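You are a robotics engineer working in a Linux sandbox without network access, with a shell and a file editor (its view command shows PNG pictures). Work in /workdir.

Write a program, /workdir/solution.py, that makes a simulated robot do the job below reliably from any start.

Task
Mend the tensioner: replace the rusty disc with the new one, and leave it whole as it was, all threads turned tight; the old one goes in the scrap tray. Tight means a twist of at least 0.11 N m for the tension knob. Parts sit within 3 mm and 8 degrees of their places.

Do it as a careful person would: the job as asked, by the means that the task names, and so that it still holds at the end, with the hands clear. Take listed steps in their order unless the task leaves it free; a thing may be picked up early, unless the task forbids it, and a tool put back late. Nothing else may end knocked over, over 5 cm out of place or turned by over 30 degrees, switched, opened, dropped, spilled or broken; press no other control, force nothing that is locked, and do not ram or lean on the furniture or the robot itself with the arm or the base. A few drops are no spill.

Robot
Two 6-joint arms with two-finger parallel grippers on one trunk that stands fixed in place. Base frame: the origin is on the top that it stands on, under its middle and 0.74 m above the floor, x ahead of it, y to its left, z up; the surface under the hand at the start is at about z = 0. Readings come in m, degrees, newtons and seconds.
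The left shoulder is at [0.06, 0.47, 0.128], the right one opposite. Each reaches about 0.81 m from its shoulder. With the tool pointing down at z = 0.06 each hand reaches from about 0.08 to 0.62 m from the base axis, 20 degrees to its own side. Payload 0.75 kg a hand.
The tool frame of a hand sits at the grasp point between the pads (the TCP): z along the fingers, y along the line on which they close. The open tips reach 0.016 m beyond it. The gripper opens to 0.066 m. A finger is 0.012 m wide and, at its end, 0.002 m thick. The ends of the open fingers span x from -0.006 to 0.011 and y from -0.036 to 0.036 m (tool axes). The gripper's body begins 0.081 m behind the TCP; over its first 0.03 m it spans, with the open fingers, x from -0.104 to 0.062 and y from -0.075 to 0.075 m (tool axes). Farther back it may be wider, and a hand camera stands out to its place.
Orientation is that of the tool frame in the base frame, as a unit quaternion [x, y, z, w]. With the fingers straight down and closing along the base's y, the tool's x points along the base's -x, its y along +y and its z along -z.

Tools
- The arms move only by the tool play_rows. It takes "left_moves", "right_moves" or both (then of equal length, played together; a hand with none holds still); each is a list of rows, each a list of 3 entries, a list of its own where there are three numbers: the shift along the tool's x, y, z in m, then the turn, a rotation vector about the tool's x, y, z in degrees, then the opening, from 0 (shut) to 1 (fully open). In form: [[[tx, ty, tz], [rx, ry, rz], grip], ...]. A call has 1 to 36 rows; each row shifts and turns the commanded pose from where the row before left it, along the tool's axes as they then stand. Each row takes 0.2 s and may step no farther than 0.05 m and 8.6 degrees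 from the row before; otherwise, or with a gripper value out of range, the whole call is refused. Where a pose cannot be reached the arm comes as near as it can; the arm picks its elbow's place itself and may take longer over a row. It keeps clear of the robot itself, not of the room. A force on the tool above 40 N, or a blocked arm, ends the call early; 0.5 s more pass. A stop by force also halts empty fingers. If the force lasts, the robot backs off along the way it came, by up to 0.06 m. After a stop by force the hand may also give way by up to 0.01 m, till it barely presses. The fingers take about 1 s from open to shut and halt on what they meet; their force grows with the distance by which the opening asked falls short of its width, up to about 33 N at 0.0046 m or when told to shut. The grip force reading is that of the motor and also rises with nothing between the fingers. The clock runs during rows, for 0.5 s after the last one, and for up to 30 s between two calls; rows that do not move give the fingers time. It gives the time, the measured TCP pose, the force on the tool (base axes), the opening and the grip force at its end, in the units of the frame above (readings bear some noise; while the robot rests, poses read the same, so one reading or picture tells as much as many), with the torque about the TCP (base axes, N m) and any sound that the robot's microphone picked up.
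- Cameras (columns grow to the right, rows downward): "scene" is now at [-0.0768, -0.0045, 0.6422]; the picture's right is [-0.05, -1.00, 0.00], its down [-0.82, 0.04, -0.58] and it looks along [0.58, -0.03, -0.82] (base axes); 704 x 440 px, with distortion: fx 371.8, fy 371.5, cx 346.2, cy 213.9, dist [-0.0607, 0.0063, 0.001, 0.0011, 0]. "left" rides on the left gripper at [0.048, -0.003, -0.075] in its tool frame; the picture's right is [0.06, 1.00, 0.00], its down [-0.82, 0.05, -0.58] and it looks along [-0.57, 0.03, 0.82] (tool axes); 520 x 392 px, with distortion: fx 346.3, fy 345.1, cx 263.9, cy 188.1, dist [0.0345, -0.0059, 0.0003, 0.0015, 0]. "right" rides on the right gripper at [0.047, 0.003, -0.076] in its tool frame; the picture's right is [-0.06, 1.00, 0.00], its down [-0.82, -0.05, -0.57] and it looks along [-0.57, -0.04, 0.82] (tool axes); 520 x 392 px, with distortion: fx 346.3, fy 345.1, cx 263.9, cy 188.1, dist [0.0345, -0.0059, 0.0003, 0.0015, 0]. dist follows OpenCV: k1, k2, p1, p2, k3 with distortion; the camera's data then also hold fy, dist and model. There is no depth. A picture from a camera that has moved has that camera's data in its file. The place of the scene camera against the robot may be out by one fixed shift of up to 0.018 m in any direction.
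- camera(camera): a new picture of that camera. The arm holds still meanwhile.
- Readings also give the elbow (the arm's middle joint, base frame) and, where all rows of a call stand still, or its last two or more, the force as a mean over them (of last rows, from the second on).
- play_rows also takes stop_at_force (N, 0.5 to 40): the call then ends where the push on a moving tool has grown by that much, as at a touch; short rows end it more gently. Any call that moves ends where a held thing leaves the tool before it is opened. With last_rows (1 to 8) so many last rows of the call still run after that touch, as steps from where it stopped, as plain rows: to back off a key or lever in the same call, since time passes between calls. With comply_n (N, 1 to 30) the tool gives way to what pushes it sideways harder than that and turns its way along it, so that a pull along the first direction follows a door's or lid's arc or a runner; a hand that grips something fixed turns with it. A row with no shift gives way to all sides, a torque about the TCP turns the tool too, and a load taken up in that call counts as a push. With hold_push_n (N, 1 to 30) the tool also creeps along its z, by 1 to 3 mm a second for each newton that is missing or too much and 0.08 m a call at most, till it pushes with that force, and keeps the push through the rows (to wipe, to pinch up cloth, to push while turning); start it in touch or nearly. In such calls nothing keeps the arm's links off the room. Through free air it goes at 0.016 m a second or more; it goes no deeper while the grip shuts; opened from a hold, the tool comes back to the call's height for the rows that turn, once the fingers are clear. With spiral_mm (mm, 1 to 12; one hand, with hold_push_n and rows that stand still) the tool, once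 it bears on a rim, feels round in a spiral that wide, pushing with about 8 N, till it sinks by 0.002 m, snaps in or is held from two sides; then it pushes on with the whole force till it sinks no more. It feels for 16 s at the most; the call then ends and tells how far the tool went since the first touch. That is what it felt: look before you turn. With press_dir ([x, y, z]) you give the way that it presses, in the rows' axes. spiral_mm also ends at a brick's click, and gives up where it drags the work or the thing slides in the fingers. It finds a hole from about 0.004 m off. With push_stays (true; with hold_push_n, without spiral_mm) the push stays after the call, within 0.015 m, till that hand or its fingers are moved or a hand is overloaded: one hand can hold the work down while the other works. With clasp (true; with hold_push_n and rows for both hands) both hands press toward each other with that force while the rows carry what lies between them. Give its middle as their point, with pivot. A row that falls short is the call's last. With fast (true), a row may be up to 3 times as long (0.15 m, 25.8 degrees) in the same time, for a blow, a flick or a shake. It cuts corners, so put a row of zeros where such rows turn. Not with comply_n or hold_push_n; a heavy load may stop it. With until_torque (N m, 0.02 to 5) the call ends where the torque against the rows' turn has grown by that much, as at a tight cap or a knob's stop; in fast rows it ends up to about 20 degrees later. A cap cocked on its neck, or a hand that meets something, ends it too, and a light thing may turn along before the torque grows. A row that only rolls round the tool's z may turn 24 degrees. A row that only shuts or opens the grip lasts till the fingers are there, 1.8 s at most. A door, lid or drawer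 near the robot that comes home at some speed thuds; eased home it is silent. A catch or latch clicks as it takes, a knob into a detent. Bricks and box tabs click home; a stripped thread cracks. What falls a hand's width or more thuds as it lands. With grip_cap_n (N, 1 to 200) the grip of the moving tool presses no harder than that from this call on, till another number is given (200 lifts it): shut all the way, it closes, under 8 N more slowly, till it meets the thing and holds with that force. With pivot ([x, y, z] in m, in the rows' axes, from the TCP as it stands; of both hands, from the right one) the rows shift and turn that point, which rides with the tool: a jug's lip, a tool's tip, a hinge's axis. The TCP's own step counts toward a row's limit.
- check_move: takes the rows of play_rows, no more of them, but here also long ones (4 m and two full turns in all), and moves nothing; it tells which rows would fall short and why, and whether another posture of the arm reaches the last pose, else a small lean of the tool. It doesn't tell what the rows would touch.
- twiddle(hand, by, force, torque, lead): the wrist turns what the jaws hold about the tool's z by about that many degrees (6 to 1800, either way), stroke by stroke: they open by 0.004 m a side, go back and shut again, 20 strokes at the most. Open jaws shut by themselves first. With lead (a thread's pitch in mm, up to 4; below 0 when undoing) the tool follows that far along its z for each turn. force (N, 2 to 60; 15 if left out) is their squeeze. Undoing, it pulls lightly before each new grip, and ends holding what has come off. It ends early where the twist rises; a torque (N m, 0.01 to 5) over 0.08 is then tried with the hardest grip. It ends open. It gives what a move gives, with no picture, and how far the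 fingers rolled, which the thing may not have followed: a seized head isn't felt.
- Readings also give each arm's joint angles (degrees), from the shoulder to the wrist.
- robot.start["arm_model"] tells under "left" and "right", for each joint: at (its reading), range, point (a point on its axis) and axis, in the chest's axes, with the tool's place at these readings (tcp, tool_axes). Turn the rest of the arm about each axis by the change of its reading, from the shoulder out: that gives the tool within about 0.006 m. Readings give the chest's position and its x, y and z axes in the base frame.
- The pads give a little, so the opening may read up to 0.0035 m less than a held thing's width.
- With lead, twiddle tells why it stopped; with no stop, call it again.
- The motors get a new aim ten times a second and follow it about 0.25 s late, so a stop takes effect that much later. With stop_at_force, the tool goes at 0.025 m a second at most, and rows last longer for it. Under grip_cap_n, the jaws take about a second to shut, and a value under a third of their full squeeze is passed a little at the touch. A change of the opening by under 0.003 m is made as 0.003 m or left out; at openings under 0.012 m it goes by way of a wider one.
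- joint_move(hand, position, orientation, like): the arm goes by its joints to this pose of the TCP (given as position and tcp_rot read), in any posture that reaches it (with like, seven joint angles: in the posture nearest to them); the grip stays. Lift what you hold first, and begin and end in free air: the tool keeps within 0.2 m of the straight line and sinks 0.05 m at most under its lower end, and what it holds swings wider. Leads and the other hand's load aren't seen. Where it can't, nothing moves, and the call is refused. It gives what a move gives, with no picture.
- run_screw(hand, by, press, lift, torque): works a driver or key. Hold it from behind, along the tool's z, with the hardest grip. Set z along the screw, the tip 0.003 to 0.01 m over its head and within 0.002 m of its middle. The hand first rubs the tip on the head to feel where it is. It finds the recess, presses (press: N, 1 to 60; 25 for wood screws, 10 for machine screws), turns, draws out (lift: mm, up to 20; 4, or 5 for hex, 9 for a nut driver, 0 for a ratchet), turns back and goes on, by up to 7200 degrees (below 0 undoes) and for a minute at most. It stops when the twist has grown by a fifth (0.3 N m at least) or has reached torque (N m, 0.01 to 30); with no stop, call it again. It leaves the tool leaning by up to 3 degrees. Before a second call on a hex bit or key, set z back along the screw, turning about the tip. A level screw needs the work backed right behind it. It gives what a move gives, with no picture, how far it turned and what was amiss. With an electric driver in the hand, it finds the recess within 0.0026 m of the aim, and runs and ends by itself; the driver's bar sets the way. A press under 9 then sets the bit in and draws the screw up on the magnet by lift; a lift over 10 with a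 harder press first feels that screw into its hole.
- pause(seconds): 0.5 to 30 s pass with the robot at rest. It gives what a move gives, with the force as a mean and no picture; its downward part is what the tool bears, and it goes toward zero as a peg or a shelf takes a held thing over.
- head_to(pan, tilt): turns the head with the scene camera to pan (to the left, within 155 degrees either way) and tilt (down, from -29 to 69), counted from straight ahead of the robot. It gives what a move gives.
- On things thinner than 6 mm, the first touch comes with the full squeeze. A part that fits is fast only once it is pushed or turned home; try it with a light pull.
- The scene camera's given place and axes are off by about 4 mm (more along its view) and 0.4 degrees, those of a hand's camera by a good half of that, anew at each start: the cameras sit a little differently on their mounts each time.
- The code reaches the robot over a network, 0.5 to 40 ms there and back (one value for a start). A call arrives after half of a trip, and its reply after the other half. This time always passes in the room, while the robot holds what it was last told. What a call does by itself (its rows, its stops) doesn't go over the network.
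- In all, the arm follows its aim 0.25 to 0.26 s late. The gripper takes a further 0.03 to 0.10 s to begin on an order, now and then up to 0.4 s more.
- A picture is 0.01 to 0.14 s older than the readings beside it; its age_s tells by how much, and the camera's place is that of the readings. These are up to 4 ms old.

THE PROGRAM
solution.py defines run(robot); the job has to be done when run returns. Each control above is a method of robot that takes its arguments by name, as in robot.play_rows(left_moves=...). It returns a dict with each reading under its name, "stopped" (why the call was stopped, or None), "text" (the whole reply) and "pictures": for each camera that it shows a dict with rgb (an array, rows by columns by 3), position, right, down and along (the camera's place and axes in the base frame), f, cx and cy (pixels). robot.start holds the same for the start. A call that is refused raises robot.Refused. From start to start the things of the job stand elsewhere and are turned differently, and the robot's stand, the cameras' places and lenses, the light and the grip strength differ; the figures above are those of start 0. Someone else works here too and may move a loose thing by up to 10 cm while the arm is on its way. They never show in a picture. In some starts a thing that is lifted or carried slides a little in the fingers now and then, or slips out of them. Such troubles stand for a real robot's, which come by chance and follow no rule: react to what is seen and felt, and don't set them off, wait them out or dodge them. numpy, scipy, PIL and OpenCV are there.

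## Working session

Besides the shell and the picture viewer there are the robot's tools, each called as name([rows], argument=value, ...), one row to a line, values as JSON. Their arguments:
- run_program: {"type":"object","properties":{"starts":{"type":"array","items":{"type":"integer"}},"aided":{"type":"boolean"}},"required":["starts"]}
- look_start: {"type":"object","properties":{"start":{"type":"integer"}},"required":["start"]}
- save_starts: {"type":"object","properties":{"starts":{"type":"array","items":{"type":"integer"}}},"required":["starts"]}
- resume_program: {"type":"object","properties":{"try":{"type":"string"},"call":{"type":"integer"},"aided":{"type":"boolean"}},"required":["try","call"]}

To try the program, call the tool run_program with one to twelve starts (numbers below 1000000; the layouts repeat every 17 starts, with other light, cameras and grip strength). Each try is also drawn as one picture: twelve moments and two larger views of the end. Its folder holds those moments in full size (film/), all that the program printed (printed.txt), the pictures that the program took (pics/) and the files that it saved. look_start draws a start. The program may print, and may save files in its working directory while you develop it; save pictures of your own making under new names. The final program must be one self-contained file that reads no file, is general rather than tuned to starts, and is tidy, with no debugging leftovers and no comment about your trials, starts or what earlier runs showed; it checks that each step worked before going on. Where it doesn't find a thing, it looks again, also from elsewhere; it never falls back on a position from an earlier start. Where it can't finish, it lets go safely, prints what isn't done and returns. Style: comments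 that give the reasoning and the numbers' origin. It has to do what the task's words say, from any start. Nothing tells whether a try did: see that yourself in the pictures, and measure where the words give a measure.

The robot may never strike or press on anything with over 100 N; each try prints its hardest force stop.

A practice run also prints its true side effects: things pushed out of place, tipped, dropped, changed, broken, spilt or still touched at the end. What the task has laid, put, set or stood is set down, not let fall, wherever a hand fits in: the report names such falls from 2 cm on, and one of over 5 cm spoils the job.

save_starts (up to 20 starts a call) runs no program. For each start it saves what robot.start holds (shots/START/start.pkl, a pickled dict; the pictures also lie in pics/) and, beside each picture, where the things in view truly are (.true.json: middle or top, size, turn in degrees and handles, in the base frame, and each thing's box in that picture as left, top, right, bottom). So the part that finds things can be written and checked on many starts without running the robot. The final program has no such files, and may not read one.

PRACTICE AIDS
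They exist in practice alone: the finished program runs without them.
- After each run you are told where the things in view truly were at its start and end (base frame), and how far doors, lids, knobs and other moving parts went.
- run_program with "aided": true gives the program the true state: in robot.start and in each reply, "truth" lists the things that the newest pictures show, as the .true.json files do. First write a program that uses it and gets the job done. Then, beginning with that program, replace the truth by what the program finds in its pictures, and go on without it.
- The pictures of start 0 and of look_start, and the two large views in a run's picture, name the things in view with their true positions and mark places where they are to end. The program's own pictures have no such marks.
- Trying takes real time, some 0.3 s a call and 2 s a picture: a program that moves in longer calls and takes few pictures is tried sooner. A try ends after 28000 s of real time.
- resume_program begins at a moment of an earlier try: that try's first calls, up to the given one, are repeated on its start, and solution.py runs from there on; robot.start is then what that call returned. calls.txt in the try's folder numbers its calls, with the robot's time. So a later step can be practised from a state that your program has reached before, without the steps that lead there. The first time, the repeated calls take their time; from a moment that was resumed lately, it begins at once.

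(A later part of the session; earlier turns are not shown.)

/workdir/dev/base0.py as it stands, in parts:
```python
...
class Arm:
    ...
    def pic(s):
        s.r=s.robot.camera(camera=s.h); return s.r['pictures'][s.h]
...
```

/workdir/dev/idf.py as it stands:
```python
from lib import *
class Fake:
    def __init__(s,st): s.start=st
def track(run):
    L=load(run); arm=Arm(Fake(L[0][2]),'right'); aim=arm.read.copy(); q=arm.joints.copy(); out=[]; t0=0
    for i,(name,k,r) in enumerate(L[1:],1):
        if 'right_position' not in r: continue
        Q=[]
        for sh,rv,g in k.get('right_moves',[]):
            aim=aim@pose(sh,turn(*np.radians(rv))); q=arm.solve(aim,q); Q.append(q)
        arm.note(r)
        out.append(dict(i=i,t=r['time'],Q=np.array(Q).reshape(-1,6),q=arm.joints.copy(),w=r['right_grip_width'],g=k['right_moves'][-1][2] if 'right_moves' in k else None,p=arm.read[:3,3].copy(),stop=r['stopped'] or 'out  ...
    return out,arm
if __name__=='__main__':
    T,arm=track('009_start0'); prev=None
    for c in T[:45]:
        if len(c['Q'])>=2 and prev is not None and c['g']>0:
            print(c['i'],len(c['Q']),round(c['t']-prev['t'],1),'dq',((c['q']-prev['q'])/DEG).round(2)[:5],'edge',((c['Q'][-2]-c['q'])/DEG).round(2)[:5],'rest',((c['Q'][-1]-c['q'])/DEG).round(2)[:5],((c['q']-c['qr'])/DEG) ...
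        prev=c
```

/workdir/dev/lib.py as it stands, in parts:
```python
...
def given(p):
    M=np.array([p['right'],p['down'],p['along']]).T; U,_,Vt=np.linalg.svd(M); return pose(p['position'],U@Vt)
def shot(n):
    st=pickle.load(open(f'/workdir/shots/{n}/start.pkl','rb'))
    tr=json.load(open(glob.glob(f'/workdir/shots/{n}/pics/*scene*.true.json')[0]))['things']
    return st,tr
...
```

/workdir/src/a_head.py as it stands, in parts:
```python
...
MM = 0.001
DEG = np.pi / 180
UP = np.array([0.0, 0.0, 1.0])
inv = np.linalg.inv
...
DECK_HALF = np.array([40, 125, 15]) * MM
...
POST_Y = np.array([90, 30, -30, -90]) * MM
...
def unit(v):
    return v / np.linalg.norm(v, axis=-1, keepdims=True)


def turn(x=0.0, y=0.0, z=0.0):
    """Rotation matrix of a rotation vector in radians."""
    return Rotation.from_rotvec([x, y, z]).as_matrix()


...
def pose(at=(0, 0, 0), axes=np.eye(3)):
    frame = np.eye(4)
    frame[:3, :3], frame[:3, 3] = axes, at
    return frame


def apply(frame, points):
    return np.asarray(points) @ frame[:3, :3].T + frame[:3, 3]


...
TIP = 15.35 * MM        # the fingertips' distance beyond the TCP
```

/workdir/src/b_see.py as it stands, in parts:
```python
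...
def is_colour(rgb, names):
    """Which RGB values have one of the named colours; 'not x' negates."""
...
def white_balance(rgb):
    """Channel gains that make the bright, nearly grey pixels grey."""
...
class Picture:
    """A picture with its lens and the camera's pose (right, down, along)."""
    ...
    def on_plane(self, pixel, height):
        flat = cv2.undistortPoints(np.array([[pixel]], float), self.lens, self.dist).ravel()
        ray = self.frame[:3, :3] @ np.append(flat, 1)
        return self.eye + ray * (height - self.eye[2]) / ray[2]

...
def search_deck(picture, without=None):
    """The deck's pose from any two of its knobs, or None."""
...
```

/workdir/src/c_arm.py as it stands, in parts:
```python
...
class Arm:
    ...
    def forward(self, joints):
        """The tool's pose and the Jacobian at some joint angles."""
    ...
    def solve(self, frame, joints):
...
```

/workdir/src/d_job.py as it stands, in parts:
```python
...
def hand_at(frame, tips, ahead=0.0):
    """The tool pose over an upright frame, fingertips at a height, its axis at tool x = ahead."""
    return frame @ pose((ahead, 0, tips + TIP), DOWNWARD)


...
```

View /tmp/s.png

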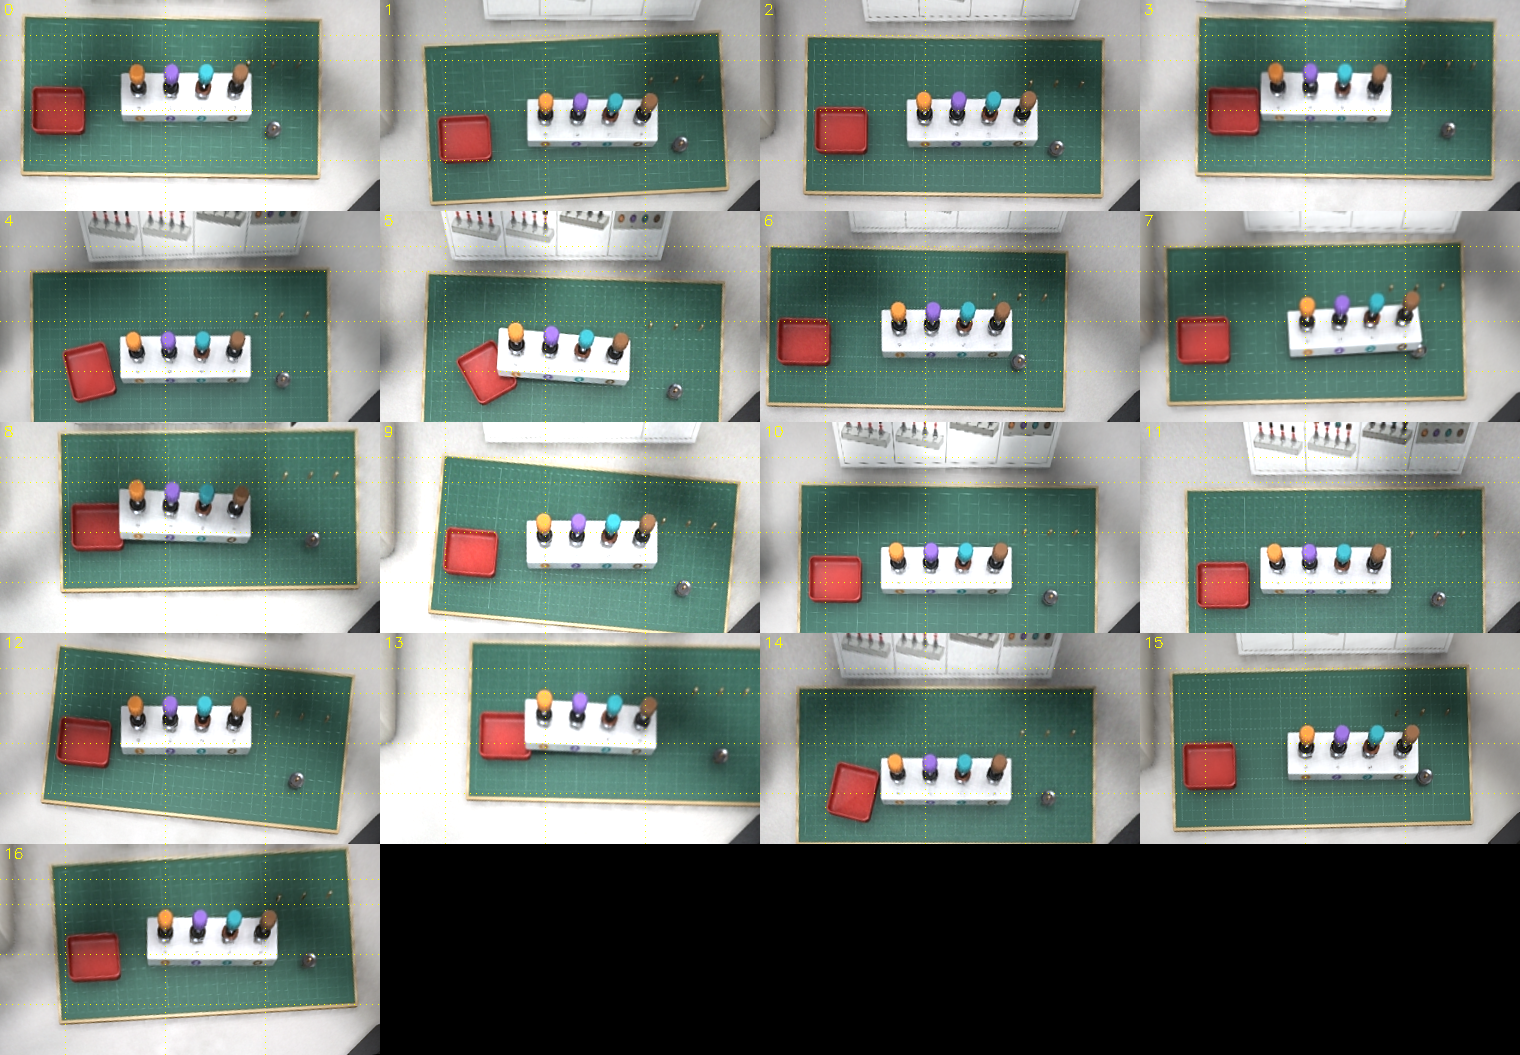

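```bash
cd /workdir; cat > /tmp/t7.py <<'E'
import sys; sys.path.insert(0,'/workdir/dev')
from idf import *
def hand_points(width):
    P=[]
    for back in np.arange(0,0.097,0.008):
        for s in (-1,1):
            for x in (8.3*MM+0.2*back,3*MM,-1.7*MM-0.362*back):
                for y in (width/2,width/2+2*MM+0.44*back): P.append((x,s*y,TIP-back))
    g=lambda *a:np.array(list(itertools.product(*a)))
    return np.r_[P,g(np.linspace(-.104,.062,12),np.linspace(-.075,.075,11),(-.081,-.111)),g((.03,.047,.065),(-.018,0,.018),(-.066,))]
def clear(P,D):
    X=apply(inv(D),P); b=np.linalg.norm(np.maximum(np.abs(X-DECK_HALF[2]*UP)-DECK_HALF,0),axis=1)
    r=np.hypot(X[:,0],np.abs(X[:,1:2]-POST_Y).min(1))
    return np.minimum(b,np.hypot(np.maximum(r-.015,0),np.maximum(X[:,2]-.09,0))).min()
H=hand_points(0.04)
for n in range(17):
    st,tr=shot(n); p=st['pictures']['scene']; pic=Picture(p,given(p),white_balance(p['rgb']))
    D=search_deck(pic); sh=pose(np.array(tr[0]['centre'])-apply(D,[0,0,0.042])); pic.frame=sh@pic.frame; D=sh@D
    m=is_colour(pic.rgb,'red').astype('u1'); k,lab,stt,mid=cv2.connectedComponentsWithStats(m); i=1+stt[1:,4].argmax(); c=pic.on_plane(mid[i],0.022)
    arm=Arm(Fake(st),'right'); out=unit((c-arm.points[0])*[1,1,0]); res=[]
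    for off in (0,0.02):
      for th in range(0,60,5):
        best=None
        for yaw in range(-180,180,30):
            R=turn(*(np.cross(out,UP)*th*DEG))@turn(z=yaw*DEG)
            T=hand_at(pose([*(c-off*out)[:2],0.013+0.005+0.015*np.sin(th*DEG)],R),0,0.003)
            q=arm.solve(T,np.radians([70,40,0,0,90,70-yaw])+[0,0,1,0,0,0]); ok=np.linalg.norm(arm.forward(q)[0]-T)<1e-3 and q[2]>15*DEG and (np.abs(q)[5]<2.9) and q[1]<69*DEG and q[4]<124*DEG
            P=apply(T,H); cl=min(clear(P,D),P[H[:,2]<-0.03,2].min()-0.029)
            if ok and (best is None or cl>best[0]): best=(cl,yaw,q)
        if best: res.append((th,round(best[0]*1000),best[1],(best[2]/DEG).round()[[1,2,4]])); break
    print(n,c[:2],round(np.linalg.norm((c-arm.points[0])[:2]),3),res)
print(arm.points)
E
python /tmp/t7.py
```

```text
0 [0.289  0.2089] 0.717 [(35, 21, 90, array([64., 27., 55.])), (30, 19, 90, array([61., 30., 59.]))]
1 [0.2333 0.1576] 0.651 [(15, 27, 150, array([66., 18., 81.])), (10, 32, 30, array([66., 17., 87.]))]
2 [0.2503 0.1638] 0.662 [(20, 30, 90, array([61., 29., 71.])), (15, 32, 90, array([59., 30., 75.]))]
3 [0.2876 0.1401] 0.651 [(15, 2, 150, array([65., 19., 81.])), (10, 1, -90, array([61., 27., 82.]))]
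4 [0.1891 0.1474] 0.631 [(10, 10, 120, array([65., 18., 86.])), (5, 10, -60, array([60., 29., 86.]))]
5 [0.1872 0.1168] 0.6 [(5, 0, -60, array([55., 38., 82.])), (0, 0, -60, array([54., 39., 86.]))]
6 [0.2495 0.2373] 0.732 [(40, 19, 90, array([64., 27., 48.])), (35, 22, 90, array([61., 32., 52.]))]
7 [0.2524 0.1995] 0.697 [(30, 26, 60, array([61., 30., 59.])), (25, 28, 60, array([59., 32., 63.]))]
8 [0.2992 0.1359] 0.651 [(15, 0, -90, array([62., 25., 78.])), (10, 0, -90, array([61., 27., 82.]))]
9 [0.2503 0.1458] 0.644 [(15, 32, 90, array([61., 27., 77.])), (10, 34, 90, array([60., 28., 82.]))]
10 [0.1981 0.176 ] 0.661 [(20, 23, 90, array([60., 30., 70.])), (15, 12, 120, array([59., 32., 75.]))]
11 [0.1857 0.1602] 0.643 [(15, 19, 120, array([60., 30., 76.])), (10, 9, 120, array([59., 31., 80.]))]
12 [0.2919 0.1585] 0.67 [(20, 0, -90, array([63., 25., 72.])), (15, 4, 120, array([65., 18., 81.]))]
13 [0.3034 0.0829] 0.604 [(5, 2, 90, array([59., 30., 86.])), (0, 0, -90, array([56., 37., 87.]))]
14 [0.1936 0.1411] 0.626 [(10, 5, 0, array([60., 30., 81.])), (5, 7, -60, array([57., 34., 84.]))]
15 [0.2452 0.187 ] 0.683 [(25, 28, 60, array([63., 25., 67.])), (20, 31, 60, array([61., 27., 71.]))]
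16 [0.2839 0.1397] 0.65 [(15, 32, 90, array([67., 15., 83.])), (10, 33, 90, array([65., 19., 86.]))]
[[ 0.0598 -0.47    0.0799]
 [ 0.0598 -0.47    0.1279]
 [ 0.1067 -0.4155  0.4252]
 [ 0.232  -0.2699  0.4807]
 [ 0.2947 -0.197   0.5084]
 [ 0.2939 -0.1977  0.4037]]
```

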